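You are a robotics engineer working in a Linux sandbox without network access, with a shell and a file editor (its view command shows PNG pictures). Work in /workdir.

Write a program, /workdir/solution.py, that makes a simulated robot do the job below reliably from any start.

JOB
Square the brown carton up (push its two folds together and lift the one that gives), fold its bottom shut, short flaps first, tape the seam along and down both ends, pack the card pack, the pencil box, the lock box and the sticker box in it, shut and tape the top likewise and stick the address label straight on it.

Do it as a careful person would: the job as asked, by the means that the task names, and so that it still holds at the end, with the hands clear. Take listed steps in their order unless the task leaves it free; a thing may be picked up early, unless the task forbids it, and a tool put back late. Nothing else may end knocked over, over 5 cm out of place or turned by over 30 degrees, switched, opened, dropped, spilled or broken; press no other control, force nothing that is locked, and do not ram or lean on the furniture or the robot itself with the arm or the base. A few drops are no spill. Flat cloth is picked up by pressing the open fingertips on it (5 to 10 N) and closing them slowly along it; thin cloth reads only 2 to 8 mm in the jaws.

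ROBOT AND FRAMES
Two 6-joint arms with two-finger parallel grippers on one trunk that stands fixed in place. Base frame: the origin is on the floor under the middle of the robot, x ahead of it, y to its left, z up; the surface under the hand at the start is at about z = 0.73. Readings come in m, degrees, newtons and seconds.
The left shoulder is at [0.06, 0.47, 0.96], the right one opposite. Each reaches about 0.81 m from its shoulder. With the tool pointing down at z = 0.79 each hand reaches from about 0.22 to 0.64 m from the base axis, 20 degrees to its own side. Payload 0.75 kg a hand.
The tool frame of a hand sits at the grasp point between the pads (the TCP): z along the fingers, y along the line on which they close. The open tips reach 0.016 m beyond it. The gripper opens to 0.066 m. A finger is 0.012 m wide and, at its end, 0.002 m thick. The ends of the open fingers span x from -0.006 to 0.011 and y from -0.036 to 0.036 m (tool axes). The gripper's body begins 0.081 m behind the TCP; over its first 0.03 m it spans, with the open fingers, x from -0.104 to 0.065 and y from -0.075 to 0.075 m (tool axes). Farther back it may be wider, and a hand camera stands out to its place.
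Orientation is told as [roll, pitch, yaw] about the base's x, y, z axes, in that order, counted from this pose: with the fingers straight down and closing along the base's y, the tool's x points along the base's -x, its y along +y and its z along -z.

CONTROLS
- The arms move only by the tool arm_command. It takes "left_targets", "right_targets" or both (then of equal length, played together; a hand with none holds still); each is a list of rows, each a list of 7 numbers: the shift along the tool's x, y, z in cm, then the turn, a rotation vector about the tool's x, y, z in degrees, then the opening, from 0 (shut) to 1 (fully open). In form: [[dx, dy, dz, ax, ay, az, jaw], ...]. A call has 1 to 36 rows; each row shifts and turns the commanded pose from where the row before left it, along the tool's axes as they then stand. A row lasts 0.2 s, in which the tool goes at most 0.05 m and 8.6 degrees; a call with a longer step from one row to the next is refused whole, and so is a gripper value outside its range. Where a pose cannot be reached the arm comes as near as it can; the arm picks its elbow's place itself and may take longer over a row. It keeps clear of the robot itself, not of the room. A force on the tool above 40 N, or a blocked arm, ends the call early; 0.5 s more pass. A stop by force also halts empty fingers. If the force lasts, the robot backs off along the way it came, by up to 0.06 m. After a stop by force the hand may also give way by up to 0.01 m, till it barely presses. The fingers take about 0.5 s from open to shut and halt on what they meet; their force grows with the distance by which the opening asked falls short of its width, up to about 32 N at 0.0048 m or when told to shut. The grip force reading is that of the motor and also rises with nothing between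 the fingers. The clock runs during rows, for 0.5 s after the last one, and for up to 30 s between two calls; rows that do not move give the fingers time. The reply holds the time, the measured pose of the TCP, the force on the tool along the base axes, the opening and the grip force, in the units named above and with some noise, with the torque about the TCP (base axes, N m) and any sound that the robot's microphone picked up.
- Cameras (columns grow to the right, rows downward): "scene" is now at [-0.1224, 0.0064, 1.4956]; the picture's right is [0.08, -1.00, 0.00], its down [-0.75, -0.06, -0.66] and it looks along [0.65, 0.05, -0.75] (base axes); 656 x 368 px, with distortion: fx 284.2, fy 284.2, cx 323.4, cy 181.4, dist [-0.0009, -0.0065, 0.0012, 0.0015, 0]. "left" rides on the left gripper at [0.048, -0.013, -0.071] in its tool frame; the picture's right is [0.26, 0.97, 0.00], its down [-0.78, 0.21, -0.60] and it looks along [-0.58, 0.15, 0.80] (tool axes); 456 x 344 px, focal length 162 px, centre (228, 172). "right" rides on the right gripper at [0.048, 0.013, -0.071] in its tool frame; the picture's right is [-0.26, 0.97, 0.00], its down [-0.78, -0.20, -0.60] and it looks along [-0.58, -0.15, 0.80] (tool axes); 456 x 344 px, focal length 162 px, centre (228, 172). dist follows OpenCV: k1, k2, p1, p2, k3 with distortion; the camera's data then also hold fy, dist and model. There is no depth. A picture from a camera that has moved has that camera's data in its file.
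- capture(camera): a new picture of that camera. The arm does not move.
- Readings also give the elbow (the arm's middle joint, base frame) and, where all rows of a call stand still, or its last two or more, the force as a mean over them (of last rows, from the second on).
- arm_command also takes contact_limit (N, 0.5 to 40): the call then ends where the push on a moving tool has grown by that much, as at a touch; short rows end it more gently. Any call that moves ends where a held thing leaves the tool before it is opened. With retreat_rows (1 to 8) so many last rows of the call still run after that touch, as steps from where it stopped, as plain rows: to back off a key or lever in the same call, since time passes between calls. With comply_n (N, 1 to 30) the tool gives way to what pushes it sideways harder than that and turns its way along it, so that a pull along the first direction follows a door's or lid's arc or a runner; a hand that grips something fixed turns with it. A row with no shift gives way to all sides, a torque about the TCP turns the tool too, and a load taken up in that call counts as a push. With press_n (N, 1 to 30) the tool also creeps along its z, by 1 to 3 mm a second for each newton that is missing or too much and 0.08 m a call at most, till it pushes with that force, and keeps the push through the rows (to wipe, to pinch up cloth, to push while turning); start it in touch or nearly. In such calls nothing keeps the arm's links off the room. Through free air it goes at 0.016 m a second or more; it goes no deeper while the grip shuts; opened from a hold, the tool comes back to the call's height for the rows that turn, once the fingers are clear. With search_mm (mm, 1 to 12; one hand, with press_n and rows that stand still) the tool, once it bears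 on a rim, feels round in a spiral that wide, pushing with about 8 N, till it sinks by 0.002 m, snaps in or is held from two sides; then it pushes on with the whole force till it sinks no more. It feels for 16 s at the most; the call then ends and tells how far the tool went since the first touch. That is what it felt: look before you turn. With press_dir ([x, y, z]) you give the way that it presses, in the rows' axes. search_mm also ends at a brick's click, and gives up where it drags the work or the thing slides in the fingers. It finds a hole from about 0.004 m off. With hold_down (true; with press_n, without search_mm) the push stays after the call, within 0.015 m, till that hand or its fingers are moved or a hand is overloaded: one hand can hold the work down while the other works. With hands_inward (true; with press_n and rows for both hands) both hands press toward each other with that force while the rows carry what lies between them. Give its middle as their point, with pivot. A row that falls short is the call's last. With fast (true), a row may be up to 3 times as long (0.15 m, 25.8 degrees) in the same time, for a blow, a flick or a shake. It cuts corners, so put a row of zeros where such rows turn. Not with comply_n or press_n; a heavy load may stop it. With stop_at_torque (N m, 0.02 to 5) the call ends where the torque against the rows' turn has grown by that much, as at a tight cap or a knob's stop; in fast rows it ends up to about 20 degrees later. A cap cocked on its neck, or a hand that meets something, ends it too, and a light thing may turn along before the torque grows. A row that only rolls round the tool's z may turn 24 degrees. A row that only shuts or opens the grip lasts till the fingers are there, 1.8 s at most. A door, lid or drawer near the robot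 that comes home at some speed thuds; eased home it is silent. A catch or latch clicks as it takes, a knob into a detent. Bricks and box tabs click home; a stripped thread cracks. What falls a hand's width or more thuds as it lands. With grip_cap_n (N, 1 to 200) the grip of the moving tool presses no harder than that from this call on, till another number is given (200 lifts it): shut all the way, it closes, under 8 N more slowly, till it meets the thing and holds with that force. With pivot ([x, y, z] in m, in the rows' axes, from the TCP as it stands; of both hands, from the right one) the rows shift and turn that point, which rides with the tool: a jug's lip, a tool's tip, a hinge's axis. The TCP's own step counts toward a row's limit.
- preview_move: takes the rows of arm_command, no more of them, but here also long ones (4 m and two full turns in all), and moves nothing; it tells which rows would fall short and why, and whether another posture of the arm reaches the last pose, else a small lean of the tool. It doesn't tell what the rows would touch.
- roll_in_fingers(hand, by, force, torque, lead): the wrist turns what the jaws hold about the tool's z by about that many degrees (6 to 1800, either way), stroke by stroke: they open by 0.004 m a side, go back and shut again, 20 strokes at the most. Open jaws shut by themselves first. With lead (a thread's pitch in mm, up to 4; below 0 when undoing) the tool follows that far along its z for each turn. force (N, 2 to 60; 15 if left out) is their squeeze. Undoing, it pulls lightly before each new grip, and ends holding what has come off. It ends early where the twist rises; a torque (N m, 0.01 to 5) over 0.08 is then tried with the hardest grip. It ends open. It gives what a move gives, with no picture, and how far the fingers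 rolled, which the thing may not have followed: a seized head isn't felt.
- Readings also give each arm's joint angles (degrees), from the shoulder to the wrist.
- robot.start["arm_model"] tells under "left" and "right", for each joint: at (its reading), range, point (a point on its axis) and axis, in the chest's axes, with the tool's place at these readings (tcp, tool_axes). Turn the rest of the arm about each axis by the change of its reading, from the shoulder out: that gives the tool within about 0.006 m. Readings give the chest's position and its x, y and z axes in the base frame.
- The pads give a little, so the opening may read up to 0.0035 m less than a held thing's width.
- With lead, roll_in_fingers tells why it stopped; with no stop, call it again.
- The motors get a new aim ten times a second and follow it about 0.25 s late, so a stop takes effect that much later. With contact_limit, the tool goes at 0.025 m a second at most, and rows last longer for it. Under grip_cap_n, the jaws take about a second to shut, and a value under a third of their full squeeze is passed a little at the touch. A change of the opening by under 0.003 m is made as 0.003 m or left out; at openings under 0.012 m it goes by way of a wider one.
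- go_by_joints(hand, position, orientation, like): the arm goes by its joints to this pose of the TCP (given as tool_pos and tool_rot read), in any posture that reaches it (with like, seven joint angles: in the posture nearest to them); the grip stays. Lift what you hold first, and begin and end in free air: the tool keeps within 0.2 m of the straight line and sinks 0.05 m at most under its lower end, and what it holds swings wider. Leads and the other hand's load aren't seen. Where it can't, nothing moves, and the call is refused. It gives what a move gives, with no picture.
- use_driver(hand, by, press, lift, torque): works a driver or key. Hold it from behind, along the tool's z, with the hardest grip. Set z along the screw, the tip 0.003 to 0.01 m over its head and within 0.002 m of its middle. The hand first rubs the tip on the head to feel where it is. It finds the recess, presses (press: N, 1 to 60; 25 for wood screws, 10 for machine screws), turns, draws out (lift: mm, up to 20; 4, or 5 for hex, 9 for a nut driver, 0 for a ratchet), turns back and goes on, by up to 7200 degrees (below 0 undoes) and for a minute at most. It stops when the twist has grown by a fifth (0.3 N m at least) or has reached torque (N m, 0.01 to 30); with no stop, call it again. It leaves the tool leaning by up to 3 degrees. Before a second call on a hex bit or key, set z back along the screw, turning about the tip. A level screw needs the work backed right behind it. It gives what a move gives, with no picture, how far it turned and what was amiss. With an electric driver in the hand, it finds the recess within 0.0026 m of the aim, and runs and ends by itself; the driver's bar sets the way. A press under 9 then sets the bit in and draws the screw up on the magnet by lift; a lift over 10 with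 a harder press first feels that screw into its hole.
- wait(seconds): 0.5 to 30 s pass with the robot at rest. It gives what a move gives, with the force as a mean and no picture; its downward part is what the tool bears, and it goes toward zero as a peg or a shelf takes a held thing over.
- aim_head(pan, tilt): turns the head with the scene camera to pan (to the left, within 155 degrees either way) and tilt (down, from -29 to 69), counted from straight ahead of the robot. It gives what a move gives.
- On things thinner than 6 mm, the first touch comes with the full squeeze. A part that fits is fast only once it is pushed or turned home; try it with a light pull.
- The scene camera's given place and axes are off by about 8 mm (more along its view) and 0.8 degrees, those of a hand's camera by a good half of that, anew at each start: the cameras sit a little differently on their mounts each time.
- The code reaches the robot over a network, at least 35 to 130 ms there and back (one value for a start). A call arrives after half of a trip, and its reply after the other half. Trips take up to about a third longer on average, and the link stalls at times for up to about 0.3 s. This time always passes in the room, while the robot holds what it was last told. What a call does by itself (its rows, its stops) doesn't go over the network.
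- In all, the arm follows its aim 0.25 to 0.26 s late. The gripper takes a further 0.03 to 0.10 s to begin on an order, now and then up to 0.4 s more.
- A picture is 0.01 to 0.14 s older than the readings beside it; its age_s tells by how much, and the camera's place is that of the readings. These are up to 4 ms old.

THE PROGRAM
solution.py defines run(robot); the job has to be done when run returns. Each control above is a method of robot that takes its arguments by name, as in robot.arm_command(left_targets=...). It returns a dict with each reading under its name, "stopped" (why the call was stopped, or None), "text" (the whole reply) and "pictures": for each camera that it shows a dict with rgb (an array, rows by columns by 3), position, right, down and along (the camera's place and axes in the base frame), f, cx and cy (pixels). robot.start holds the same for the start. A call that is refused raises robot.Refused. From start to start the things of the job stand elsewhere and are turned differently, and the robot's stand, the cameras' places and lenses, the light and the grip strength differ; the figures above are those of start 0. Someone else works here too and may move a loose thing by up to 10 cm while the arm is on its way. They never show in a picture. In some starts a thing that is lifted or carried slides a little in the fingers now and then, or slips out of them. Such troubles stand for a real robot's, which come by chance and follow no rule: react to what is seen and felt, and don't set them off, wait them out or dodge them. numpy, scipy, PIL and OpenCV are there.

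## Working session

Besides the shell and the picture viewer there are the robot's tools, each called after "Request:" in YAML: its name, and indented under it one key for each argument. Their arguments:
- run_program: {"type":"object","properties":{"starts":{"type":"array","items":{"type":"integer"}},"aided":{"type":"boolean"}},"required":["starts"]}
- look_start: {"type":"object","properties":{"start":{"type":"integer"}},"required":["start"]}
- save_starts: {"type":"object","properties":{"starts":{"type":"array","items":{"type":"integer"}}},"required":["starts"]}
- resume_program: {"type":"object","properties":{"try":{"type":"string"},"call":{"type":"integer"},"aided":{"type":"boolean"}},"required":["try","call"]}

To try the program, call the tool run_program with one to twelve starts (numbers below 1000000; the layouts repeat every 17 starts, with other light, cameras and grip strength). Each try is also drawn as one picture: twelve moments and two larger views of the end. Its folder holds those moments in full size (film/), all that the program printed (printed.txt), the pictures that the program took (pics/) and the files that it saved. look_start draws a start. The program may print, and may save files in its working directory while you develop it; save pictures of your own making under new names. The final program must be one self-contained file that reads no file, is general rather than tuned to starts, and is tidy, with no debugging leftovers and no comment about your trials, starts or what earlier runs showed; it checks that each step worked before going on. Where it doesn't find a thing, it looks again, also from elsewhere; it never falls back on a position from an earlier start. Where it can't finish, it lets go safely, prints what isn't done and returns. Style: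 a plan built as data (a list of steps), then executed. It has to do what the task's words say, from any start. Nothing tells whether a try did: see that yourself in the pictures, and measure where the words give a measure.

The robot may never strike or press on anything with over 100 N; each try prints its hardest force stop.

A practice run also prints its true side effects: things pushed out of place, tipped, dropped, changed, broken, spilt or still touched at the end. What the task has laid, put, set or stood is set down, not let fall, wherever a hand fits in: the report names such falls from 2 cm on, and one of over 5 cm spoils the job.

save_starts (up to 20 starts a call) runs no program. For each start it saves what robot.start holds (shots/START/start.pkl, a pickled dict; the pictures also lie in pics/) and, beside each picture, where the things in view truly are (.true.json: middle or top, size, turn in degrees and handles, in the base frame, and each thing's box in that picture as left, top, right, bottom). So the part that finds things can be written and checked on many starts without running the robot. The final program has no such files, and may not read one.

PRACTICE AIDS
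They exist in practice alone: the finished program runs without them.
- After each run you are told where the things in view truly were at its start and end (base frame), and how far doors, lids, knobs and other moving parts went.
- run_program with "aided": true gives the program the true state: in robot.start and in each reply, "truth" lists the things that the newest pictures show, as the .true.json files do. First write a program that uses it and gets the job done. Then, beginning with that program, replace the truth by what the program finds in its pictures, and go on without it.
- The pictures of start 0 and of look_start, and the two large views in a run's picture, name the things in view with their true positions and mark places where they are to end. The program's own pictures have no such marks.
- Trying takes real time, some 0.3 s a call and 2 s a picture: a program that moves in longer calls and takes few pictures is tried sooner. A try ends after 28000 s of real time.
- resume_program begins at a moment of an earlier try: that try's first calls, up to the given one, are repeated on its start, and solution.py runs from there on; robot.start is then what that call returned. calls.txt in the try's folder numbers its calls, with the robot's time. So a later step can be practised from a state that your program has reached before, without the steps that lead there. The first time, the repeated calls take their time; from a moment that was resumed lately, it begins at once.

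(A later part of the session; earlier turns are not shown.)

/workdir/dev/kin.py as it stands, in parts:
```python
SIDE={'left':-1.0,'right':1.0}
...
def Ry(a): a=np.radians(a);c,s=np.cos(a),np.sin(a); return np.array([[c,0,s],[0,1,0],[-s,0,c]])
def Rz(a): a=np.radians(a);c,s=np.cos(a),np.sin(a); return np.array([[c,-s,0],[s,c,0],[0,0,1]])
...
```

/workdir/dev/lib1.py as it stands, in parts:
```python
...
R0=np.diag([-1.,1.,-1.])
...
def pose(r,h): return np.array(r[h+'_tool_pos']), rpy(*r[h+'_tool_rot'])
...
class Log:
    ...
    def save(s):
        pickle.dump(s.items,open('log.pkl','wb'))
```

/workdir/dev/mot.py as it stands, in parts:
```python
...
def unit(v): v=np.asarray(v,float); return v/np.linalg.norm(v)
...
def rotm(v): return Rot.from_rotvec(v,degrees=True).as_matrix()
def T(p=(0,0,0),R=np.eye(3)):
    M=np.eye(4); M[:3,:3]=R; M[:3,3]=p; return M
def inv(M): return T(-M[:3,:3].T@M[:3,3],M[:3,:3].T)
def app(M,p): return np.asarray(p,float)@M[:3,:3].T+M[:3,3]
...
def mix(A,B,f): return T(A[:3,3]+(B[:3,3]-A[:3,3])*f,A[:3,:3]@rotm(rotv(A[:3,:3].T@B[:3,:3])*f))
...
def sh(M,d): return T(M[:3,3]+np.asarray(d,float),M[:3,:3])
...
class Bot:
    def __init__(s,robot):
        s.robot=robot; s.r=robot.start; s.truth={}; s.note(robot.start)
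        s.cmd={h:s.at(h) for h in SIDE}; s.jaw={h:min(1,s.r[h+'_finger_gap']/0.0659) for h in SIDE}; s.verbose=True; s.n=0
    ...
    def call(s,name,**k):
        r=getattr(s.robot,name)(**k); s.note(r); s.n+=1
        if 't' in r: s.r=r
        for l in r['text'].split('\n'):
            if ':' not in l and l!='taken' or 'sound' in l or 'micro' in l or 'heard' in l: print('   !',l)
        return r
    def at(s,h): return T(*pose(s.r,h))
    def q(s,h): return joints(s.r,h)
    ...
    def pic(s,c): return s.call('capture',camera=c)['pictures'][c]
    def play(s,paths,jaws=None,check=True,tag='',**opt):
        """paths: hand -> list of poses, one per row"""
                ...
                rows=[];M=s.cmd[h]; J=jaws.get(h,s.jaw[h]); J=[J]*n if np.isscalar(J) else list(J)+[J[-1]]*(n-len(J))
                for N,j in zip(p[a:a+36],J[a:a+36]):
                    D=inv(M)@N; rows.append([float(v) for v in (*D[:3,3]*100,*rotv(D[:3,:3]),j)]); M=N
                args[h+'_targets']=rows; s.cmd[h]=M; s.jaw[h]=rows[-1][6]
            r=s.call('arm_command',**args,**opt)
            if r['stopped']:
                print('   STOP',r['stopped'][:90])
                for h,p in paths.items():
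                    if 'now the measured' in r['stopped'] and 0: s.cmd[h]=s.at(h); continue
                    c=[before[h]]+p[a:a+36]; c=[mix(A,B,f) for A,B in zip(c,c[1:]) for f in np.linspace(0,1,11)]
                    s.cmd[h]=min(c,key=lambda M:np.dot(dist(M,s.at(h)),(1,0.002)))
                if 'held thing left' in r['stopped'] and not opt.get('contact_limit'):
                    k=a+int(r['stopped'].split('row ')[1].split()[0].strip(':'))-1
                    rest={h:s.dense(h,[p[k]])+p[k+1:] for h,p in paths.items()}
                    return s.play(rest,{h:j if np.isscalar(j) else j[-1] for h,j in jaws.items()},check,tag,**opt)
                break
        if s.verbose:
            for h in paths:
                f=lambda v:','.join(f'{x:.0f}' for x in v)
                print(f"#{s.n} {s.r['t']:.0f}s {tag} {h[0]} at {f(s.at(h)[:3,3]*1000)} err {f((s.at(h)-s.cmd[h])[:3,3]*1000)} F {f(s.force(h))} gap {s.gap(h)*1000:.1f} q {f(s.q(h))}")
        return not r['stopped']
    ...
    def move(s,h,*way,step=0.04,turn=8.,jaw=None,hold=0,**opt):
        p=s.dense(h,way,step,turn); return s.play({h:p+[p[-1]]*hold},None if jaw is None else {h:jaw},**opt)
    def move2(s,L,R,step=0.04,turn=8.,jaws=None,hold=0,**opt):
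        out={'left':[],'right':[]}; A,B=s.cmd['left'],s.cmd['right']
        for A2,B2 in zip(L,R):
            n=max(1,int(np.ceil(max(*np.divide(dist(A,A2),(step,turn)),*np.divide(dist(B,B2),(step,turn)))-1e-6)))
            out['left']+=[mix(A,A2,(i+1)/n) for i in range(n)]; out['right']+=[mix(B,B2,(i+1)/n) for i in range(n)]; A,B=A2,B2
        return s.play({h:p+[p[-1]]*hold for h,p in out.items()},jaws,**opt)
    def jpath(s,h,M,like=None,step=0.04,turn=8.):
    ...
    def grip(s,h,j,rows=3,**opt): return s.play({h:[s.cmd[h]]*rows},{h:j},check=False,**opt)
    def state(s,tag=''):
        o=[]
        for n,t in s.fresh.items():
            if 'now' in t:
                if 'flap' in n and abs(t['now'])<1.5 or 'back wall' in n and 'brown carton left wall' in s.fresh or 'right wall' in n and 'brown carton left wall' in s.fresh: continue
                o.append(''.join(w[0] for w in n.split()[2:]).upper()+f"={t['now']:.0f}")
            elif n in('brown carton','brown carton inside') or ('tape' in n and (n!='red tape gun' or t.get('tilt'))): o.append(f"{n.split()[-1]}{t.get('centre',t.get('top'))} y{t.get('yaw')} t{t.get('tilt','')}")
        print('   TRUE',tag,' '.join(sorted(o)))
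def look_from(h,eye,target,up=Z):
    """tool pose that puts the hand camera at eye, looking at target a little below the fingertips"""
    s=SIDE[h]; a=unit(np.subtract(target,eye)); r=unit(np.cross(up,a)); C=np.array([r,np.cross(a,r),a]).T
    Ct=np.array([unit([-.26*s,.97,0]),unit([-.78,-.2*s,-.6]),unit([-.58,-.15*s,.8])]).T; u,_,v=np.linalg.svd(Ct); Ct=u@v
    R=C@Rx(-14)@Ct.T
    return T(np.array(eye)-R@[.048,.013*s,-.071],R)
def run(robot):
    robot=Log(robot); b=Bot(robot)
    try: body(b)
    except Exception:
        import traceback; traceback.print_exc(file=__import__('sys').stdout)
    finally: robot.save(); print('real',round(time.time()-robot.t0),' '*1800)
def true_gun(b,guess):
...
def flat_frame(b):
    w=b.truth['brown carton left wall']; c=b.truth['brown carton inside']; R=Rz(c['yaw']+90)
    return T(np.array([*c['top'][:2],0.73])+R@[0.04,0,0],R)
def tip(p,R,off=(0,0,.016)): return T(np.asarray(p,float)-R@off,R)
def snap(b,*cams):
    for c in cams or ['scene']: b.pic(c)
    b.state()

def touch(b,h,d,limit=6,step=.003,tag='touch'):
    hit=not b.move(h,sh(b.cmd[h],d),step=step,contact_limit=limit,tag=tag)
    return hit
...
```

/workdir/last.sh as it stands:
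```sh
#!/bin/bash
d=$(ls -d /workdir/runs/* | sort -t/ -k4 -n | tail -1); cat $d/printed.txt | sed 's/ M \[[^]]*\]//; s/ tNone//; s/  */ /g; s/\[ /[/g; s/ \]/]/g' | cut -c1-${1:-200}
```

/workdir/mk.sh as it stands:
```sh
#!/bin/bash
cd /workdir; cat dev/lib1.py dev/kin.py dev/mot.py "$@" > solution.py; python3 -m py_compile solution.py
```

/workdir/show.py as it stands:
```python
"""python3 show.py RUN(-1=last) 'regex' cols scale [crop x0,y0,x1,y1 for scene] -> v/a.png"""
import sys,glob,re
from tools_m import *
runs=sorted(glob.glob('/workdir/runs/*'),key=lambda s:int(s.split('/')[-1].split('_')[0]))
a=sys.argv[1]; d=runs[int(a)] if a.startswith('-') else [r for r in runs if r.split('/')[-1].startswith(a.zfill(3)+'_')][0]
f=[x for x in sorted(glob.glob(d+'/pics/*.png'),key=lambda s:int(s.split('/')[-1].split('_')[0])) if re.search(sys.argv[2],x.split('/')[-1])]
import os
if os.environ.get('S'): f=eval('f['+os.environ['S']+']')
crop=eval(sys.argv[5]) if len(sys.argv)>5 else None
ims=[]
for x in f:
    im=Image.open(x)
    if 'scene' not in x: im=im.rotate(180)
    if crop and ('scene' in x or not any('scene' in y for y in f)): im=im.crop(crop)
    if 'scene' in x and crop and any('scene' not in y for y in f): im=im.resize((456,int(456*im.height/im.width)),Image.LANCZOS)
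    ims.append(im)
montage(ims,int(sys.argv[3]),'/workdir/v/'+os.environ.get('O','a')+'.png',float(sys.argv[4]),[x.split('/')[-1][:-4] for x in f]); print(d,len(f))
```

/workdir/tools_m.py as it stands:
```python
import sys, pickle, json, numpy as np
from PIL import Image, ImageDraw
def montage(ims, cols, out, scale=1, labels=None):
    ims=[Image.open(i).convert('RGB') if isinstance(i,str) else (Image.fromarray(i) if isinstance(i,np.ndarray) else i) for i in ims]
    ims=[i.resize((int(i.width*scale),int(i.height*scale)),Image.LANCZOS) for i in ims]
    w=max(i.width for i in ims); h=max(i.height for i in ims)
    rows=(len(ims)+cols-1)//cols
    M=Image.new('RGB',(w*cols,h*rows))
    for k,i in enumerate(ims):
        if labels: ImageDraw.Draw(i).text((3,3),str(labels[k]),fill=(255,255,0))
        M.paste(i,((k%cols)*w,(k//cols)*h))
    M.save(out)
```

```bash
cd /workdir && python3 - <<'EOF'
s=open('/workdir/dev/mot.py').read()
s=s.replace("if 'now the measured' in r['stopped'] and 0:","if 'now the measured' in r['stopped']:")
s=s.replace("robot=Log(robot); b=Bot(robot)","robot=Log(robot); b=Bot(robot); robot.bot=b\n    if 'INIT' in globals():\n        import base64; b.__dict__.update(pickle.loads(base64.b64decode(INIT)))")
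s=s.replace("        if s.verbose:\n","        s.mark()\n        if s.verbose:\n")
s=s.replace("    def at(s,h)","    def mark(s): s.marks[s.n]=pickle.dumps({k:v for k,v in s.__dict__.items() if k in('cmd','jaw','truth','fresh','n','mem')})\n    def at(s,h)")
s=s.replace("s.robot=robot; s.r=robot.start; s.truth={}","s.robot=robot; s.marks={}; s.mem={}; s.r=robot.start; s.truth={}")
s=s.replace("        if 't' in r: s.r=r\n","        if 't' in r: s.r=r\n        s.mark()\n")
s=s.replace("finally: robot.save();","finally: robot.save(); pickle.dump(b.marks,open('marks.pkl','wb'));")
open('/workdir/dev/mot.py','w').write(s)
EOF
cat > rs.sh <<'EOF'
#!/bin/bash
# rs.sh RUN CALL files... : build solution.py with the Bot state of that call
cd /workdir; r=$1; c=$2; shift 2; ./mk.sh "$@"
python3 - <<PY
import pickle,base64,glob
m=pickle.load(open(glob.glob('runs/$r*')[0]+'/marks.pkl','rb'))[$c]
open('solution.py','a').write('\nINIT=%r\n'%base64.b64encode(m).decode())
PY
EOF
chmod +x rs.sh
cat > /tmp/mkmarks.py <<'EOF'
exec(open('dev/lib1.py').read()); exec(open('dev/kin.py').read()); exec(open('dev/mot.py').read())
L=pickle.load(open('runs/008_start12/log.pkl','rb')); st=L[0][2]; cmd={h:T(*pose(st,h)) for h in SIDE}; jaw={h:1 for h in SIDE}; marks={}; truth={}
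for i,(n,k,r) in enumerate(L):
    truth.update({t['name']:t for t in r.get('truth',[])})
    if n=='arm_command':
        for h in SIDE:
            for row in k.get(h+'_targets',[]): cmd[h]=cmd[h]@T(np.array(row[:3])/100,rotm(row[3:6])); jaw[h]=row[6]
            if r['stopped']: cmd[h]=T(*pose(r,h))
        print(i,[( (T(*pose(r,h))-cmd[h])[:3,3]*1000).round() for h in SIDE],r['left_ft_force'],r['right_ft_force'])
    marks[i]=pickle.dumps(dict(cmd=dict(cmd),jaw=dict(jaw),truth=dict(truth),n=i))
pickle.dump(marks,open('runs/008_start12/marks.pkl','wb'))
EOF
python3 /tmp/mkmarks.py
cat > dev/e8.py <<'EOF'
def body(b):
    b.state()
    M0=b.cmd['right']; M1=sh(M0,[0,.030,.035])
    for i in range(1,9):
        b.move2([b.cmd['left']],[mix(M0,M1,i/8)],step=.004,tag=f'{i}'); snap(b,'left','right','scene')
EOF
./rs.sh 008 25 dev/e8.py
```

```text
2 [array([0., 0., 0.]), array([0., 3., 7.])] [-0.8, 0.5, -0.8] [0.7, 0.7, 1.8]
3 [array([0., 0., 0.]), array([ 1.,  4., 11.])] [-0.6, 0.7, -0.9] [-5.2, -5.9, 15.1]
4 [array([0., 0., 0.]), array([11., -6., 12.])] [-1.1, 0.8, -1.0] [-3.2, -9.1, 13.3]
5 [array([0., 0., 0.]), array([ -2.,  -5., -11.])] [-0.4, 2.0, -0.8] [0.3, -0.6, -3.2]
7 [array([ 1., -5.,  6.]), array([-1.,  4., -2.])] [1.2, -1.2, 2.3] [4.1, 0.8, -2.0]
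8 [array([0., 2., 4.]), array([1., 1., 9.])] [-5.6, 5.4, 7.3] [-12.9, -8.1, 23.5]
11 [array([0., 0., 0.]), array([0., 0., 0.])] [0.7, -0.1, 3.9] [-1.9, -2.2, 5.0]
13 [array([ 2., 10.,  1.]), array([  3., -14.,   0.])] [-7.6, 11.3, 6.1] [-6.1, -10.6, 6.5]
15 [array([ 5., 16.,  2.]), array([  8., -23.,   0.])] [-8.7, 15.4, 9.0] [-5.9, -15.4, 7.4]
19 [array([ 6., 16.,  2.]), array([  3., -22., -12.])] [-6.6, 14.9, 8.2] [-0.5, -10.4, -5.0]
21 [array([ 7., 16.,  2.]), array([  4., -22., -11.])] [-6.1, 15.0, 9.2] [1.6, -11.4, -3.9]
23 [array([ 7., 16.,  2.]), array([  4., -23., -10.])] [-7.7, 14.6, 9.1] [1.1, -11.5, -3.1]
25 [array([ 7., 17.,  2.]), array([  6., -29., -12.])] [-7.8, 15.2, 9.9] [-0.7, -16.0, -2.2]
27 [array([ 8., 18.,  1.]), array([  6., -21.,  -7.])] [-6.2, 15.7, 9.0] [-3.1, -11.1, 2.1]
29 [array([ 9., 19.,  1.]), array([  8., -13.,   3.])] [-5.5, 13.0, 8.2] [-5.3, -9.2, 7.8]
31 [array([14., 22., -0.]), array([ 14., -29.,   4.])] [-3.3, 16.2, 4.0] [-11.5, -22.1, 15.0]
35 [array([0., 5., 1.]), array([ 0.,  2., -6.])] [-4.2, 4.4, 3.1] [5.5, 2.9, -1.4]
```

Request:
resume_program:
  try: "008_start12"
  call: 25
  aided: true

```text
start 12: the program ran to its end; ended at 38 s after 32 calls; force stops 1, the hardest at 42 N; side effects: parcel right is still touched; parcel left is still touched; picture: runs/012_start12/film.png
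truly, at the start (base frame, m): card pack middle [0.282, 0.125, 0.742], turned -87.0 degrees; brown carton inside top [0.347, -0.075, 0.808], turned -90.0 degrees; pencil box middle [0.469, 0.301, 0.739], turned 163.0 degrees; lock box middle [0.365, 0.3, 0.746], turned 152.0 degrees; sticker box middle [0.468, 0.176, 0.744], turned 128.0 degrees; address label middle [0.53, 0.16, 0.806], turned -90.0 degrees; brown carton left bottom flap middle [0.307, -0.045, 0.738], turned to 0.0 degrees (shut 90.0, open 0.0); brown carton front bottom flap middle [0.303, -0.075, 0.732], turned to 0.0 degrees (shut 90.0, open 0.0); brown carton left wall middle [0.387, -0.045, 0.738], turned to 2.0 degrees (shut 90.0, open 0.0); brown carton back bottom flap middle [0.303, -0.225, 0.741], turned to 0.0 degrees (shut 90.0, open 0.0); brown carton back wall middle [0.387, -0.225, 0.741], turned to 178.0 degrees (shut 90.0, open 0.0); brown carton left top flap middle [0.467, -0.045, 0.738], turned to 0.0 degrees (shut 90.0, open 0.0); brown carton front top flap middle [0.471, -0.075, 0.732], turned to 0.0 degrees (shut 90.0, open 0.0); label feeder middle [0.583, 0.16, 0.767], turned -90.0 degrees; brown carton back top flap middle [0.471, -0.225, 0.741], turned to 0.0 degrees (shut 90.0, open 0.0)
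truly, at the end (base frame, m): brown carton middle [0.399, -0.018, 0.732], turned -92.0 degrees; card pack middle [0.283, 0.138, 0.742], turned -87.0 degrees; brown carton inside top [0.36, -0.016, 0.808], turned -92.0 degrees; pencil box middle [0.469, 0.301, 0.739], turned 163.0 degrees; lock box middle [0.365, 0.3, 0.746], turned 152.0 degrees; sticker box middle [0.468, 0.176, 0.744], turned 128.0 degrees; address label middle [0.53, 0.16, 0.806], turned -90.0 degrees; brown carton left wall middle [0.401, 0.033, 0.786], turned to 43.0 degrees (shut 90.0, open 0.0); brown carton right wall middle [0.392, -0.179, 0.784], turned to 43.0 degrees (shut 90.0, open 0.0); brown carton left top flap middle [0.481, 0.03, 0.786], turned to -0.0 degrees (shut 90.0, open 0.0); brown carton right top flap middle [0.472, -0.182, 0.783], turned to -0.0 degrees (shut 90.0, open 0.0); brown carton back wall middle [0.395, -0.128, 0.838], turned to 137.0 degrees (shut 90.0, open 0.0); brown carton left bottom flap middle [0.322, 0.037, 0.786], turned to 0.0 degrees (shut 90.0, open 0.0); brown carton right bottom flap middle [0.312, -0.176, 0.783], turned to -0.0 degrees (shut 90.0, open 0.0); brown carton back top flap middle [0.478, -0.131, 0.838], turned to -0.0 degrees (shut 90.0, open 0.0); brown carton front top flap middle [0.483, -0.022, 0.732], turned to 0.0 degrees (shut 90.0, open 0.0)
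truly, parts that move: brown carton left bottom flap turns from 90 (shut) to 0 (open) degrees: 0 at the start, 0 to 0 on the way, 0 at the end; brown carton front bottom flap turns from 90 (shut) to 0 (open) degrees: 0 at the start, 0 to 0.1 on the way, 0.1 at the end; brown carton left wall turns from 90 (shut) to 0 (open) degrees: 2 at the start, 2 to 43 on the way, 43 at the end; brown carton back bottom flap turns from 90 (shut) to 0 (open) degrees: 0 at the start, 0 to 0 on the way, -0 at the end; brown carton back wall turns from 90 (shut) to 0 (open) degrees: 178 at the start, 137 to 178 on the way, 137 at the end; brown carton left top flap turns from 90 (shut) to 0 (open) degrees: 0 at the start, 0 to 0 on the way, -0 at the end; brown carton front top flap turns from 90 (shut) to 0 (open) degrees: 0 at the start, 0 to 0 on the way, 0 at the end; brown carton back top flap turns from 90 (shut) to 0 (open) degrees: 0 at the start, 0 to 0 on the way, -0 at the end
3,35,34,-78
#46 35s 6 r at 405,-251,842 err 8,-25,-8 F -2,-13,3 gap 53.3 q 22,18,116,36,41,-88
   TRUE  LW=39 carton[0.399, -0.018, 0.732] y-92.0 t0 inside[0.359, -0.016, 0.808] y-92.0 t
#50 36s 7 l at 415,98,747 err 9,18,2 F -6,15,10 gap 53.6 q 39,42,93,35,34,-78
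#50 36s 7 r at 405,-247,846 err 8,-26,-8 F -2,-13,3 gap 53.3 q 22,17,115,35,42,-87
   TRUE  LW=41 carton[0.399, -0.018, 0.732] y-92.0 t0 inside[0.36, -0.016, 0.808] y-92.0 t
#54 38s 8 l at 415,98,747 err 9,18,2 F -6,16,12 gap 53.6 q 39,42,93,35,34,-78
#54 38s 8 r at 405,-243,851 err 9,-25,-7 F -2,-12,5 gap 53.3 q 23,17,115,35,42,-86
   TRUE  LW=43 carton[0.399, -0.018, 0.732] y-92.0 t0 inside[0.36, -0.016, 0.808] y-92.0 t
real 30
```

```bash
cd /workdir && ./last.sh; ls runs/012*/pics | tail -26 | head -6; S=-24:-12 python3 show.py -1 '.' 3 0.9 [220,110,520,290]
```

```text
 TRUE LW=2 inside[0.359, -0.002, 0.824] y-92.0 t
#26 28s 1 l at 413,97,746 err 7,17,1 F -6,15,9 gap 53.6 q 40,42,93,35,34,-78
#26 28s 1 r at 403,-276,815 err 7,-32,-13 F -1,-16,-2 gap 53.3 q 18,20,118,38,39,-96
 TRUE LW=2 carton[0.399, -0.016, 0.75] y-92.0 t10 inside[0.36, -0.001, 0.826] y-92.0 t
#30 29s 2 l at 414,97,746 err 7,17,1 F -7,15,10 gap 53.6 q 40,42,93,35,34,-78
#30 29s 2 r at 404,-275,819 err 8,-35,-13 F -1,-18,-1 gap 53.3 q 18,20,118,37,39,-95
 TRUE LW=2 carton[0.399, -0.016, 0.751] y-92.0 t11 inside[0.36, 0.0, 0.826] y-92.0 t
#34 31s 3 l at 414,97,746 err 8,17,1 F -6,16,10 gap 53.6 q 40,42,93,35,34,-78
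#34 31s 3 r at 405,-274,824 err 8,-37,-13 F -2,-20,-1 gap 53.3 q 19,19,118,36,40,-93
 TRUE LW=2 carton[0.399, -0.015, 0.752] y-92.0 t11 inside[0.36, 0.001, 0.827] y-92.0 t
#38 32s 4 l at 414,97,747 err 8,17,2 F -6,15,10 gap 53.6 q 39,42,93,35,34,-78
#38 32s 4 r at 404,-258,832 err 8,-25,-9 F -0,-12,1 gap 53.3 q 21,18,117,36,40,-91
 TRUE LW=34 carton[0.399, -0.018, 0.732] y-92.0 t0 inside[0.359, -0.016, 0.808] y-92.0 t
#42 34s 5 l at 414,97,747 err 8,17,2 F -6,15,10 gap 53.6 q 39,42,93,35,34,-78
#42 34s 5 r at 405,-254,837 err 8,-25,-8 F 0,-12,2 gap 53.3 q 21,18,116,36,41,-90
 TRUE LW=36 carton[0.399, -0.018, 0.732] y-92.0 t0 inside[0.359, -0.016, 0.808] y-92.0 t
#46 35s 6 l at 414,98,747 err 8,18,2 F -5,15,10 gap 53.6 q 39,42,93,35,34,-78
#46 35s 6 r at 405,-251,842 err 8,-25,-8 F -2,-13,3 gap 53.3 q 22,18,116,36,41,-88
 TRUE LW=39 carton[0.399, -0.018, 0.732] y-92.0 t0 inside[0.359, -0.016, 0.808] y-92.0 t
#50 36s 7 l at 415,98,747 err 9,18,2 F -6,15,10 gap 53.6 q 39,42,93,35,34,-78
#50 36s 7 r at 405,-247,846 err 8,-26,-8 F -2,-13,3 gap 53.3 q 22,17,115,35,42,-87
 TRUE LW=41 carton[0.399, -0.018, 0.732] y-92.0 t0 inside[0.36, -0.016, 0.808] y-92.0 t
#54 38s 8 l at 415,98,747 err 9,18,2 F -6,16,12 gap 53.6 q 39,42,93,35,34,-78
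#54 38s 8 r at 405,-243,851 err 9,-25,-7 F -2,-12,5 gap 53.3 q 23,17,115,35,42,-86
 TRUE LW=43 carton[0.399, -0.018, 0.732] y-92.0 t0 inside[0.36, -0.016, 0.808] y-92.0 t
real 30 
046_scene.json
046_scene.png
048_left.json
048_left.png
049_right.json
049_right.png
/workdir/runs/012_start12 12
```

View /workdir/v/a.png

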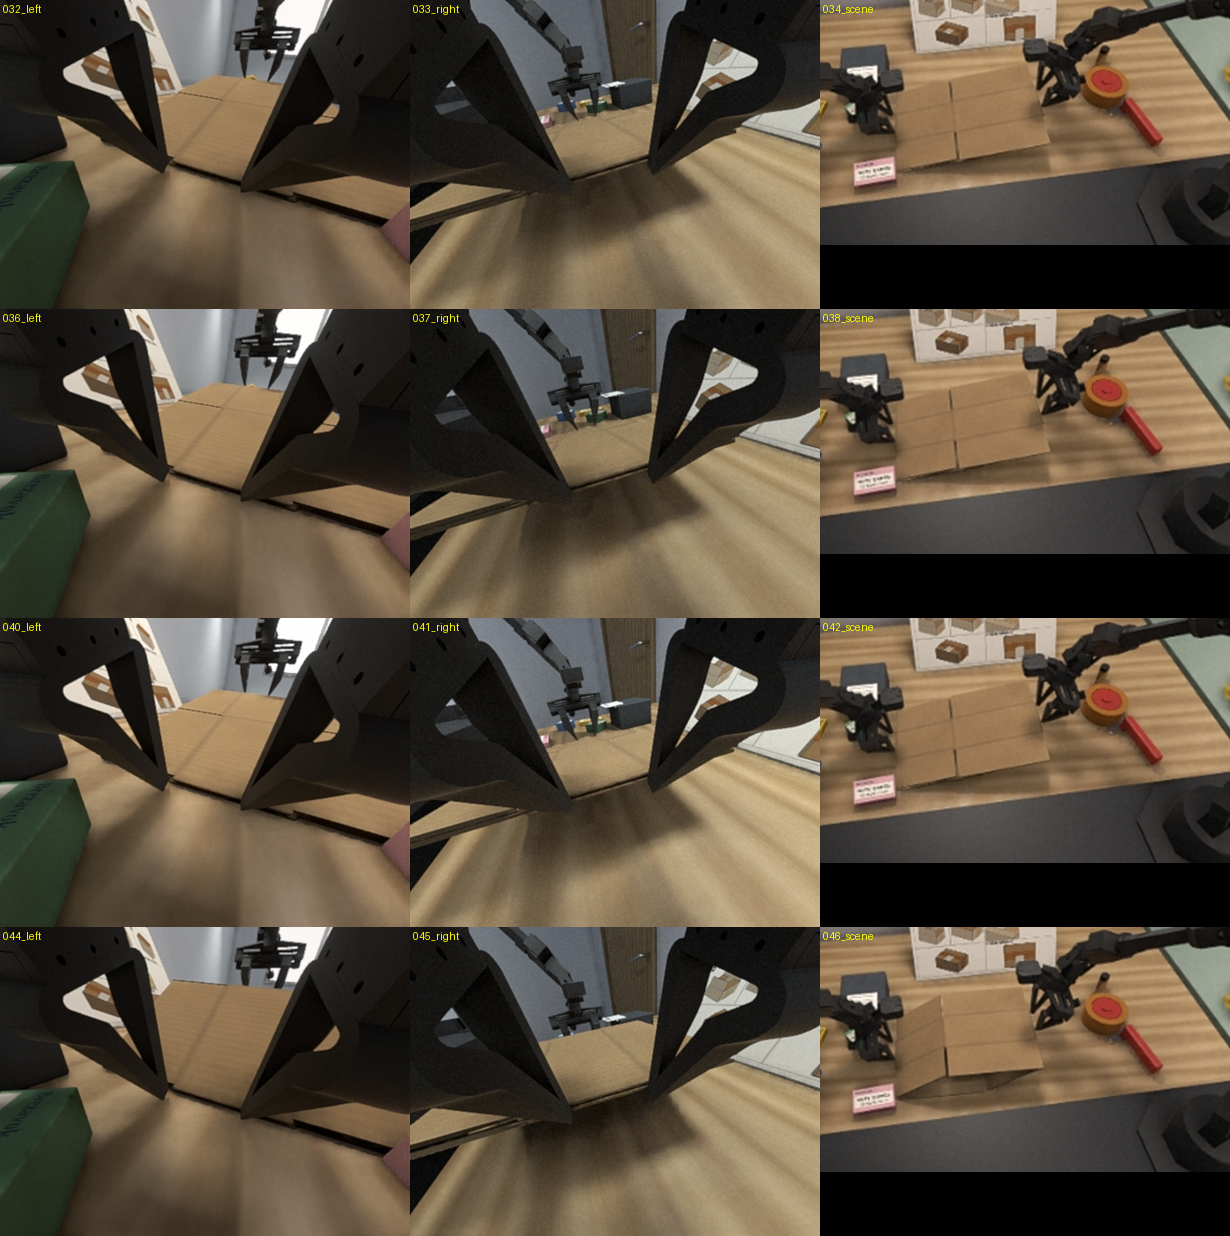

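```bash
cd /workdir && cat > dev/e9.py <<'EOF'
def body(b):
    P=np.array([.42,-.05,.98])
    b.play({'right':b.jpath('right',T(P,R0)),'left':b.jpath('left',look_from('left',P+[0,.2,.02],P+[0,0,.02]))},{'right':.3,'left':1},check=False)
    b.move('left',look_from('left',P+[0,.15,.01],P+[0,0,.02])); b.pic('left')
    b.move('right',T(P,Rz(90)@R0)); b.pic('left')
    b.grip('right',0); b.pic('left')
    b.move('left',look_from('left',P+[0,.28,.08],P+[0,0,.08])); b.pic('left')
    b.move('right',T(P,R0)); b.pic('left')
    print(b.call('preview_move',right_targets=[[0,0,1,0,0,0,0]]))
EOF
./mk.sh dev/e9.py && python3 dev/fake.py 12 | cut -c1-150 | head
```

```text
#1 5s  r at 420,-50,980 err 0,0,0 F 0,0,-1 gap 19.8 q 49,46,33,0,101,49
#1 5s  l at 420,65,1018 err -0,0,0 F 0,-1,1 gap 65.9 q 31,19,97,80,53,-120
#2 6s  l at 420,17,1014 err -0,0,0 F 0,-1,1 gap 65.9 q 36,24,92,86,50,-123
#4 9s  r at 420,-50,980 err 0,-0,0 F 0,0,-1 gap 19.8 q 49,46,33,0,101,-41
#6 10s  r at 420,-50,980 err 0,-0,0 F 0,0,-1 gap 0.0 q 49,46,33,0,101,-41
#8 11s  l at 420,145,1078 err -0,-0,0 F 0,-1,1 gap 65.9 q 21,8,100,73,64,-114
#10 14s  r at 420,-50,980 err 0,-0,0 F 0,0,-1 gap 0.0 q 49,46,33,0,101,49
{'stopped': None, 'text': 'a: 0', 't': 14.0, 'left_tool_pos': [np.float64(0.42034642808251477), np.float64(0.1452902284531587), np.float64(1.078388436
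        [ 69,  57,  39],
        [ 66,  54,  35],
```

Request:
run_program:
  starts: [12]
  aided: true

```text
start 12: the program ran to its end; ended at 16 s after 12 calls; force stops 0; side effects: none; picture: runs/013_start12/film.png
truly, at the start (base frame, m): card pack middle [0.282, 0.125, 0.742], turned -87.0 degrees; brown carton inside top [0.347, -0.075, 0.808], turned -90.0 degrees; pencil box middle [0.469, 0.301, 0.739], turned 163.0 degrees; lock box middle [0.365, 0.3, 0.746], turned 152.0 degrees; sticker box middle [0.468, 0.176, 0.744], turned 128.0 degrees; address label middle [0.53, 0.16, 0.806], turned -90.0 degrees; brown carton left bottom flap middle [0.307, -0.045, 0.738], turned to 0.0 degrees (shut 90.0, open 0.0); brown carton front bottom flap middle [0.303, -0.075, 0.732], turned to 0.0 degrees (shut 90.0, open 0.0); brown carton left wall middle [0.387, -0.045, 0.738], turned to 2.0 degrees (shut 90.0, open 0.0); brown carton back bottom flap middle [0.303, -0.225, 0.741], turned to 0.0 degrees (shut 90.0, open 0.0); brown carton back wall middle [0.387, -0.225, 0.741], turned to 178.0 degrees (shut 90.0, open 0.0); brown carton left top flap middle [0.467, -0.045, 0.738], turned to 0.0 degrees (shut 90.0, open 0.0); brown carton front top flap middle [0.471, -0.075, 0.732], turned to 0.0 degrees (shut 90.0, open 0.0); label feeder middle [0.583, 0.16, 0.767], turned -90.0 degrees; brown carton back top flap middle [0.471, -0.225, 0.741], turned to 0.0 degrees (shut 90.0, open 0.0)
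truly, at the end (base frame, m): card pack middle [0.282, 0.125, 0.742], turned -87.0 degrees; brown carton inside top [0.347, -0.075, 0.808], turned -90.0 degrees; pencil box middle [0.469, 0.301, 0.739], turned 163.0 degrees; lock box middle [0.365, 0.3, 0.746], turned 152.0 degrees; sticker box middle [0.468, 0.176, 0.744], turned 128.0 degrees; address label middle [0.53, 0.16, 0.806], turned -90.0 degrees; brown carton left wall middle [0.387, -0.045, 0.738], turned to 2.0 degrees (shut 90.0, open 0.0); brown carton left top flap middle [0.467, -0.045, 0.738], turned to 0.0 degrees (shut 90.0, open 0.0); brown carton front top flap middle [0.471, -0.075, 0.732], turned to 0.0 degrees (shut 90.0, open 0.0); brown carton left bottom flap middle [0.307, -0.045, 0.738], turned to 0.0 degrees (shut 90.0, open 0.0); brown carton front bottom flap middle [0.303, -0.075, 0.732], turned to 0.0 degrees (shut 90.0, open 0.0); brown carton back wall middle [0.387, -0.225, 0.741], turned to 178.0 degrees (shut 90.0, open 0.0); brown carton back top flap middle [0.471, -0.225, 0.741], turned to 0.0 degrees (shut 90.0, open 0.0); brown carton back bottom flap middle [0.303, -0.225, 0.741], turned to 0.0 degrees (shut 90.0, open 0.0); label feeder middle [0.583, 0.16, 0.767], turned -90.0 degrees; carton leaflet middle [0.756, -0.19, 0.863], turned -90.0 degrees
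truly, parts that move: brown carton left bottom flap turns from 90 (shut) to 0 (open) degrees: 0 at the start, 0 to 0 on the way, 0 at the end; brown carton front bottom flap turns from 90 (shut) to 0 (open) degrees: 0 at the start, 0 to 0 on the way, 0 at the end; brown carton left wall turns from 90 (shut) to 0 (open) degrees: 2 at the start, 2 to 2 on the way, 2 at the end; brown carton back bottom flap turns from 90 (shut) to 0 (open) degrees: 0 at the start, 0 to 0 on the way, 0 at the end; brown carton back wall turns from 90 (shut) to 0 (open) degrees: 178 at the start, 178 to 178 on the way, 178 at the end; brown carton left top flap turns from 90 (shut) to 0 (open) degrees: 0 at the start, 0 to 0 on the way, 0 at the end; brown carton front top flap turns from 90 (shut) to 0 (open) degrees: 0 at the start, 0 to 0 on the way, 0 at the end; brown carton back top flap turns from 90 (shut) to 0 (open) degrees: 0 at the start, 0 to 0 on the way, 0 at the end
741], 'handles': [[0.501, -0.225, 0.741]], 'moves': 'turns', 'axis': [0.0, 1.0, 0.0], 'pivot': [0.433, -0.225, 0.741], 'now': 0.0, 'shut_open': [90.0, 0.0]}, {'name': 'brown carton back bottom flap', 'centre': [0.303, -0.225, 0.741], 'handles': [[0.274, -0.259, 0.741]], 'moves': 'turns', 'axis': [0.0, -1.0, 0.0], 'pivot': [0.341, -0.225, 0.741], 'now': 0.0, 'shut_open': [90.0, 0.0]}, {'name': 'label feeder', 'centre': [0.583, 0.16, 0.767], 'size': [0.12, 0.118, 0.075], 'yaw': -90.0, 'tilt': 0, 'foot_top_z': [0.73, 0.805]}, {'name': 'carton leaflet', 'centre': [0.756, -0.19, 0.863], 'size': [0.42, 0.193, 0.265], 'yaw': -90.0, 'tilt': 0, 'foot_top_z': [0.73, 0.995]}], 'pictures': {}}
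real 13
```

```bash
cd /workdir && ./last.sh 400; S=1: python3 show.py -1 'left' 3 1.6 [100,60,356,290]
```

```text
#1 5s r at 420,-50,980 err -0,-1,0 F -7,-9,-3 gap 20.0 q 49,47,32,0,101,50
#1 5s l at 417,62,1024 err -3,-3,5 F 1,-1,2 gap 65.9 q 32,18,96,79,53,-120
#2 6s l at 418,18,1013 err -2,1,-1 F -5,4,1 gap 65.9 q 36,24,92,86,50,-122
#4 9s r at 420,-50,981 err -0,-0,1 F -8,-10,-4 gap 20.0 q 49,47,32,0,102,-40
#6 11s r at 421,-49,980 err 1,1,0 F 4,4,2 gap 0.0 q 49,47,31,0,102,-40
#8 12s l at 422,143,1075 err 2,-2,-4 F 6,-3,-0 gap 65.9 q 21,9,100,73,64,-115
#10 16s r at 421,-49,975 err 1,1,-5 F 7,8,2 gap 0.0 q 49,48,32,0,101,49
 ! every row is in reach
{'stopped': None, 'text': 'every row is in reach', 'every row is in reach': '', 'truth': [{'name': 'card pack', 'centre': [0.282, 0.125, 0.742], 'size': [0.092, 0.056, 0.024], 'yaw': -87.0, 'tilt': 0, 'foot_top_z': [0.73, 0.754]}, {'name': 'brown carton inside', 'top': [0.347, -0.075, 0.808], 'size': [0.198, 0.138], 'yaw': -90.0}, {'name': 'pencil box', 'centre': [0.469, 0.301, 0.739], 'size': [0.
real 13 
/workdir/runs/013_start12 5
```

View /workdir/v/a.png

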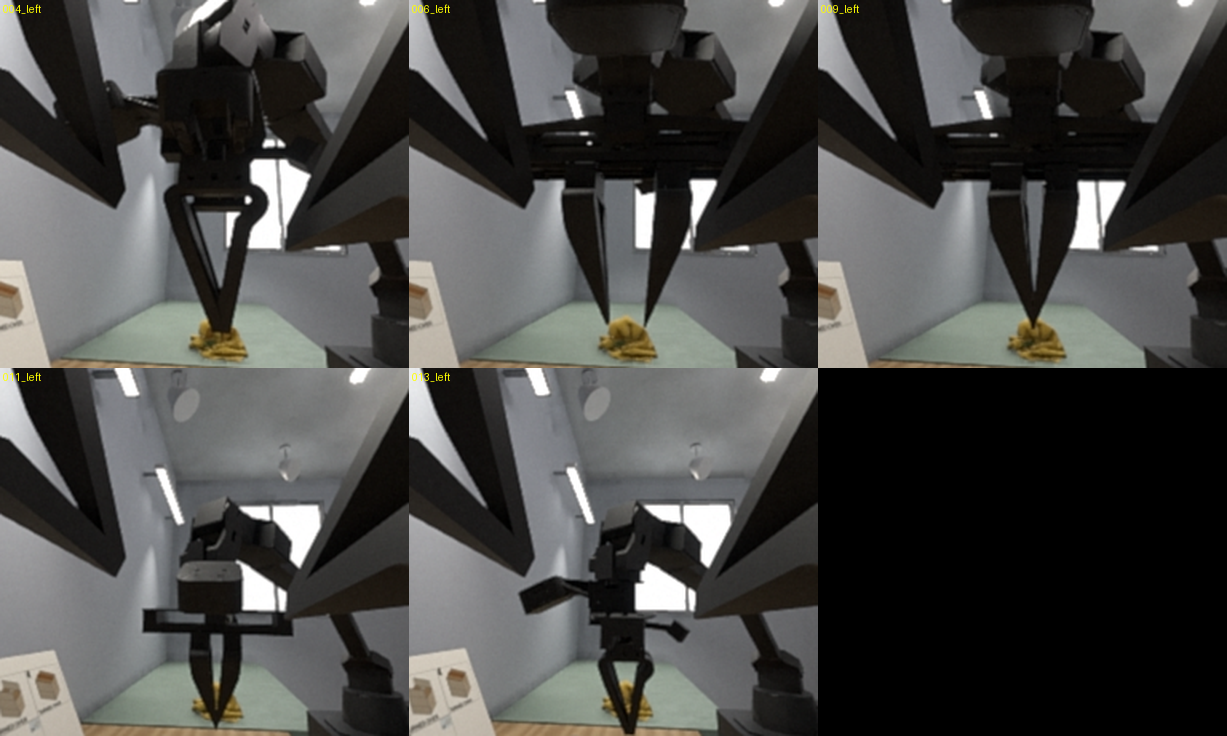

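```bash
cd /workdir
cat > dev/e10.py <<'EOF'
def body(b):
    C=flat_frame(b); print(C[:3,3])
    b.call('aim_head',pan=-8,tilt=52)
    RL=lambda t:Rz(-90)@Ry(-t)@R0; RR=lambda t:Rz(90)@Ry(-t)@R0
    cor=(-.006,0,.016)
    L=lambda y,z,t=21: C@tip([0,y,z],RL(t),cor); R=lambda y,z,t=0: C@tip([0,y,z],RR(t),cor)
    b.play({'left':b.jpath('left',L(.125,.06)),'right':b.jpath('right',R(-.275,.06))},{'left':.7,'right':.7},tag='over')
    b.move2([L(.125,.025)],[R(-.275,.025)],step=.008,tag='down'); 
    touch(b,'left',[0,0,-.035]); touch(b,'right',[0,0,-.035])
    zl=app(inv(C)@b.at('left'),cor)[2]-.004; zr=app(inv(C)@b.at('right'),cor)[2]; print('table',zl,zr)
    b.move2([L(.105,zl)],[R(-.245,zr+.003)],step=.004,tag='in'); snap(b,'left','right','scene')
    b.move2([L(.10,zl)],[R(-.237,zr+.02)],step=.004,tag='lift'); snap(b)
    for k in range(1,4):
        if b.truth['brown carton left wall']['now']>10: break
        b.move2([L(.10-.002*k,zl)],[R(-.237+.004*k,zr+.02+.012*k)],step=.004,tag='squeeze'); snap(b)
    else: return
    def both(th,psi,tl,tr,push,up):
        u=np.array([np.cos(np.radians(psi)),np.sin(np.radians(psi))]); a=np.radians(th-psi); w=np.array([-np.cos(a),np.sin(a)])
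        H=np.array([-.105,.004]); pl=H+.21*u; pr=H+.15*w; d=unit(pl-pr)*push/2
        return L(*(pl-d+[0,zl+up]),tl),R(*(pr+d+[0,zr+up-.010]),tr)
    def go(a,c,n,tag):
        P=[both(*(np.array(a)+(np.array(c)-a)*(i+1)/n)) for i in range(n)]
        b.move2([p[0] for p in P],[p[1] for p in P],step=.008,turn=4,tag=tag); snap(b); return c
    s=(40,0,25,0,.015,0); go(s,s,1,'40')
    s=go(s,(80,0,45,0,.01,0),4,'80')
    s=go(s,(105,12,55,0,.01,.006),4,'105'); snap(b,'left','right')
    s=go(s,(135,25,70,0,.01,.008),4,'135'); snap(b,'left','right')
    s=go(s,(110,8,60,0,.01,.006),4,'110')
    s=go(s,(90,0,50,0,.0,.002),3,'90')
    s=go(s,(70,0,50,0,-.02,.002),2,'off')
    b.call('wait',seconds=5); snap(b)
EOF
./mk.sh dev/e10.py && python3 dev/fake.py 12 | grep -v TRUE | cut -c1-150 | tail -4
```

```text
#14 17s squeeze r at 387,-310,780 err 0,-0,-0 F 0,0,-1 gap 46.1 q 26,23,117,0,39,-64
#16 18s squeeze l at 387,30,729 err 0,-0,-0 F 0,-1,1 gap 46.1 q 48,49,82,24,36,-60
#16 18s squeeze r at 387,-306,792 err 0,-0,-0 F 0,0,-1 gap 46.1 q 27,22,117,0,42,-63
real 0                                                                                                                                                
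```

Request:
run_program:
  starts: [12]
  aided: true

```text
start 12: the program ran to its end; ended at 21 s after 17 calls; force stops 0; side effects: parcel back is still touched; parcel left is still touched; picture: runs/014_start12/film.png
truly, at the start (base frame, m): card pack middle [0.282, 0.125, 0.742], turned -87.0 degrees; brown carton inside top [0.347, -0.075, 0.808], turned -90.0 degrees; pencil box middle [0.469, 0.301, 0.739], turned 163.0 degrees; lock box middle [0.365, 0.3, 0.746], turned 152.0 degrees; sticker box middle [0.468, 0.176, 0.744], turned 128.0 degrees; address label middle [0.53, 0.16, 0.806], turned -90.0 degrees; brown carton left bottom flap middle [0.307, -0.045, 0.738], turned to 0.0 degrees (shut 90.0, open 0.0); brown carton front bottom flap middle [0.303, -0.075, 0.732], turned to 0.0 degrees (shut 90.0, open 0.0); brown carton left wall middle [0.387, -0.045, 0.738], turned to 2.0 degrees (shut 90.0, open 0.0); brown carton back bottom flap middle [0.303, -0.225, 0.741], turned to 0.0 degrees (shut 90.0, open 0.0); brown carton back wall middle [0.387, -0.225, 0.741], turned to 178.0 degrees (shut 90.0, open 0.0); brown carton left top flap middle [0.467, -0.045, 0.738], turned to 0.0 degrees (shut 90.0, open 0.0); brown carton front top flap middle [0.471, -0.075, 0.732], turned to 0.0 degrees (shut 90.0, open 0.0); label feeder middle [0.583, 0.16, 0.767], turned -90.0 degrees; brown carton back top flap middle [0.471, -0.225, 0.741], turned to 0.0 degrees (shut 90.0, open 0.0)
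truly, at the end (base frame, m): brown carton middle [0.382, -0.067, 0.744], turned -89.0 degrees; card pack middle [0.282, 0.125, 0.742], turned -87.0 degrees; brown carton inside top [0.343, -0.06, 0.821], turned -89.0 degrees; pencil box middle [0.469, 0.301, 0.739], turned 163.0 degrees; lock box middle [0.365, 0.3, 0.746], turned 152.0 degrees; sticker box middle [0.468, 0.176, 0.744], turned 128.0 degrees; address label middle [0.53, 0.16, 0.806], turned -90.0 degrees; brown carton right wall middle [0.385, -0.246, 0.765], turned to 2.0 degrees (shut 90.0, open 0.0); brown carton left wall middle [0.381, -0.036, 0.747], turned to 2.0 degrees (shut 90.0, open 0.0); brown carton left top flap middle [0.461, -0.035, 0.746], turned to 0.0 degrees (shut 90.0, open 0.0); brown carton back wall middle [0.385, -0.215, 0.769], turned to 178.0 degrees (shut 90.0, open 0.0); brown carton right top flap middle [0.465, -0.244, 0.764], turned to -0.0 degrees (shut 90.0, open 0.0); brown carton right bottom flap middle [0.305, -0.247, 0.766], turned to -0.0 degrees (shut 90.0, open 0.0); brown carton front top flap middle [0.466, -0.065, 0.743], turned to -0.0 degrees (shut 90.0, open 0.0); brown carton left bottom flap middle [0.301, -0.038, 0.748], turned to 0.0 degrees (shut 90.0, open 0.0); brown carton back top flap middle [0.469, -0.213, 0.768], turned to 0.0 degrees (shut 90.0, open 0.0)
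truly, parts that move: brown carton left bottom flap turns from 90 (shut) to 0 (open) degrees: 0 at the start, 0 to 0 on the way, 0 at the end; brown carton front bottom flap turns from 90 (shut) to 0 (open) degrees: 0 at the start, 0 to 0 on the way, 0 at the end; brown carton left wall turns from 90 (shut) to 0 (open) degrees: 2 at the start, 2 to 2 on the way, 2 at the end; brown carton back bottom flap turns from 90 (shut) to 0 (open) degrees: 0 at the start, 0 to 0 on the way, 0 at the end; brown carton back wall turns from 90 (shut) to 0 (open) degrees: 178 at the start, 178 to 178 on the way, 178 at the end; brown carton left top flap turns from 90 (shut) to 0 (open) degrees: 0 at the start, 0 to 0 on the way, 0 at the end; brown carton front top flap turns from 90 (shut) to 0 (open) degrees: 0 at the start, 0 to 0 on the way, -0 at the end; brown carton back top flap turns from 90 (shut) to 0 (open) degrees: 0 at the start, 0 to 0 on the way, 0 at the end
t 384,-321,770 err -3,-7,-9 F -1,-6,-4 gap 45.9 q 24,24,118,0,39,-65
   TRUE  LW=2 carton[0.381, -0.067, 0.737] y-89.0 t2 inside[0.342, -0.065, 0.814] y-89.0 t
#14 20s squeeze l at 398,48,745 err 11,15,4 F -12,21,15 gap 44.8 q 46,46,83,22,38,-59
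#14 20s squeeze r at 386,-320,782 err -1,-10,-9 F -1,-7,-4 gap 45.9 q 25,23,118,0,41,-65
   TRUE  LW=2 carton[0.381, -0.067, 0.74] y-89.0 t4 inside[0.342, -0.062, 0.817] y-89.0 t
#16 21s squeeze l at 398,47,745 err 11,17,4 F -12,24,17 gap 44.0 q 46,47,83,22,38,-59
#16 21s squeeze r at 386,-318,794 err -1,-12,-9 F -1,-8,-3 gap 45.9 q 25,22,117,-0,43,-64
   TRUE  LW=2 carton[0.382, -0.067, 0.744] y-89.0 t6 inside[0.343, -0.06, 0.821] y-89.0 t
real 27
```

```bash
cd /workdir && ./last.sh | tail -n +6; S=3: python3 show.py -1 '.' 5 0.55 [220,110,520,290]
```

```text
 STOP stopped in row 11 (left hand): the force on the tool changed by as much as was asked; the 
#4 9s touch l at 390,62,745 err 3,1,-0 F 1,0,1 gap 45.9 q 46,44,89,25,35,-64
 STOP stopped in row 12 (right hand): the force on the tool changed by as much as was asked; the
#5 12s touch r at 389,-350,747 err 2,6,-0 F -1,1,3 gap 45.9 q 20,27,121,1,31,-71
table -0.0019658798701978845 0.001096607644775982
#6 14s in l at 396,49,745 err 9,8,4 F -5,10,6 gap 45.9 q 46,46,85,24,36,-61
#6 14s in r at 388,-324,751 err 1,2,1 F -4,-3,2 gap 45.9 q 24,27,119,1,33,-67
 TRUE LW=2 carton[0.385, -0.067, 0.732] y-89.0 t0 inside[0.345, -0.067, 0.808] y-89.0 t
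#10 16s lift l at 397,48,745 err 10,11,4 F -8,13,9 gap 45.5 q 46,46,84,23,37,-60
#10 16s lift r at 384,-322,758 err -3,-4,-9 F -1,-3,-4 gap 45.9 q 24,26,118,1,36,-66
 TRUE LW=2 carton[0.38, -0.067, 0.734] y-89.0 t1 inside[0.341, -0.067, 0.811] y-89.0 t
#12 18s squeeze l at 397,48,745 err 10,13,4 F -10,17,11 gap 45.1 q 46,46,83,23,38,-60
#12 18s squeeze r at 384,-321,770 err -3,-7,-9 F -1,-6,-4 gap 45.9 q 24,24,118,0,39,-65
 TRUE LW=2 carton[0.381, -0.067, 0.737] y-89.0 t2 inside[0.342, -0.065, 0.814] y-89.0 t
#14 20s squeeze l at 398,48,745 err 11,15,4 F -12,21,15 gap 44.8 q 46,46,83,22,38,-59
#14 20s squeeze r at 386,-320,782 err -1,-10,-9 F -1,-7,-4 gap 45.9 q 25,23,118,0,41,-65
 TRUE LW=2 carton[0.381, -0.067, 0.74] y-89.0 t4 inside[0.342, -0.062, 0.817] y-89.0 t
#16 21s squeeze l at 398,47,745 err 11,17,4 F -12,24,17 gap 44.0 q 46,47,83,22,38,-59
#16 21s squeeze r at 386,-318,794 err -1,-12,-9 F -1,-8,-3 gap 45.9 q 25,22,117,-0,43,-64
 TRUE LW=2 carton[0.382, -0.067, 0.744] y-89.0 t6 inside[0.343, -0.06, 0.821] y-89.0 t
real 27 
/workdir/runs/014_start12 7
```

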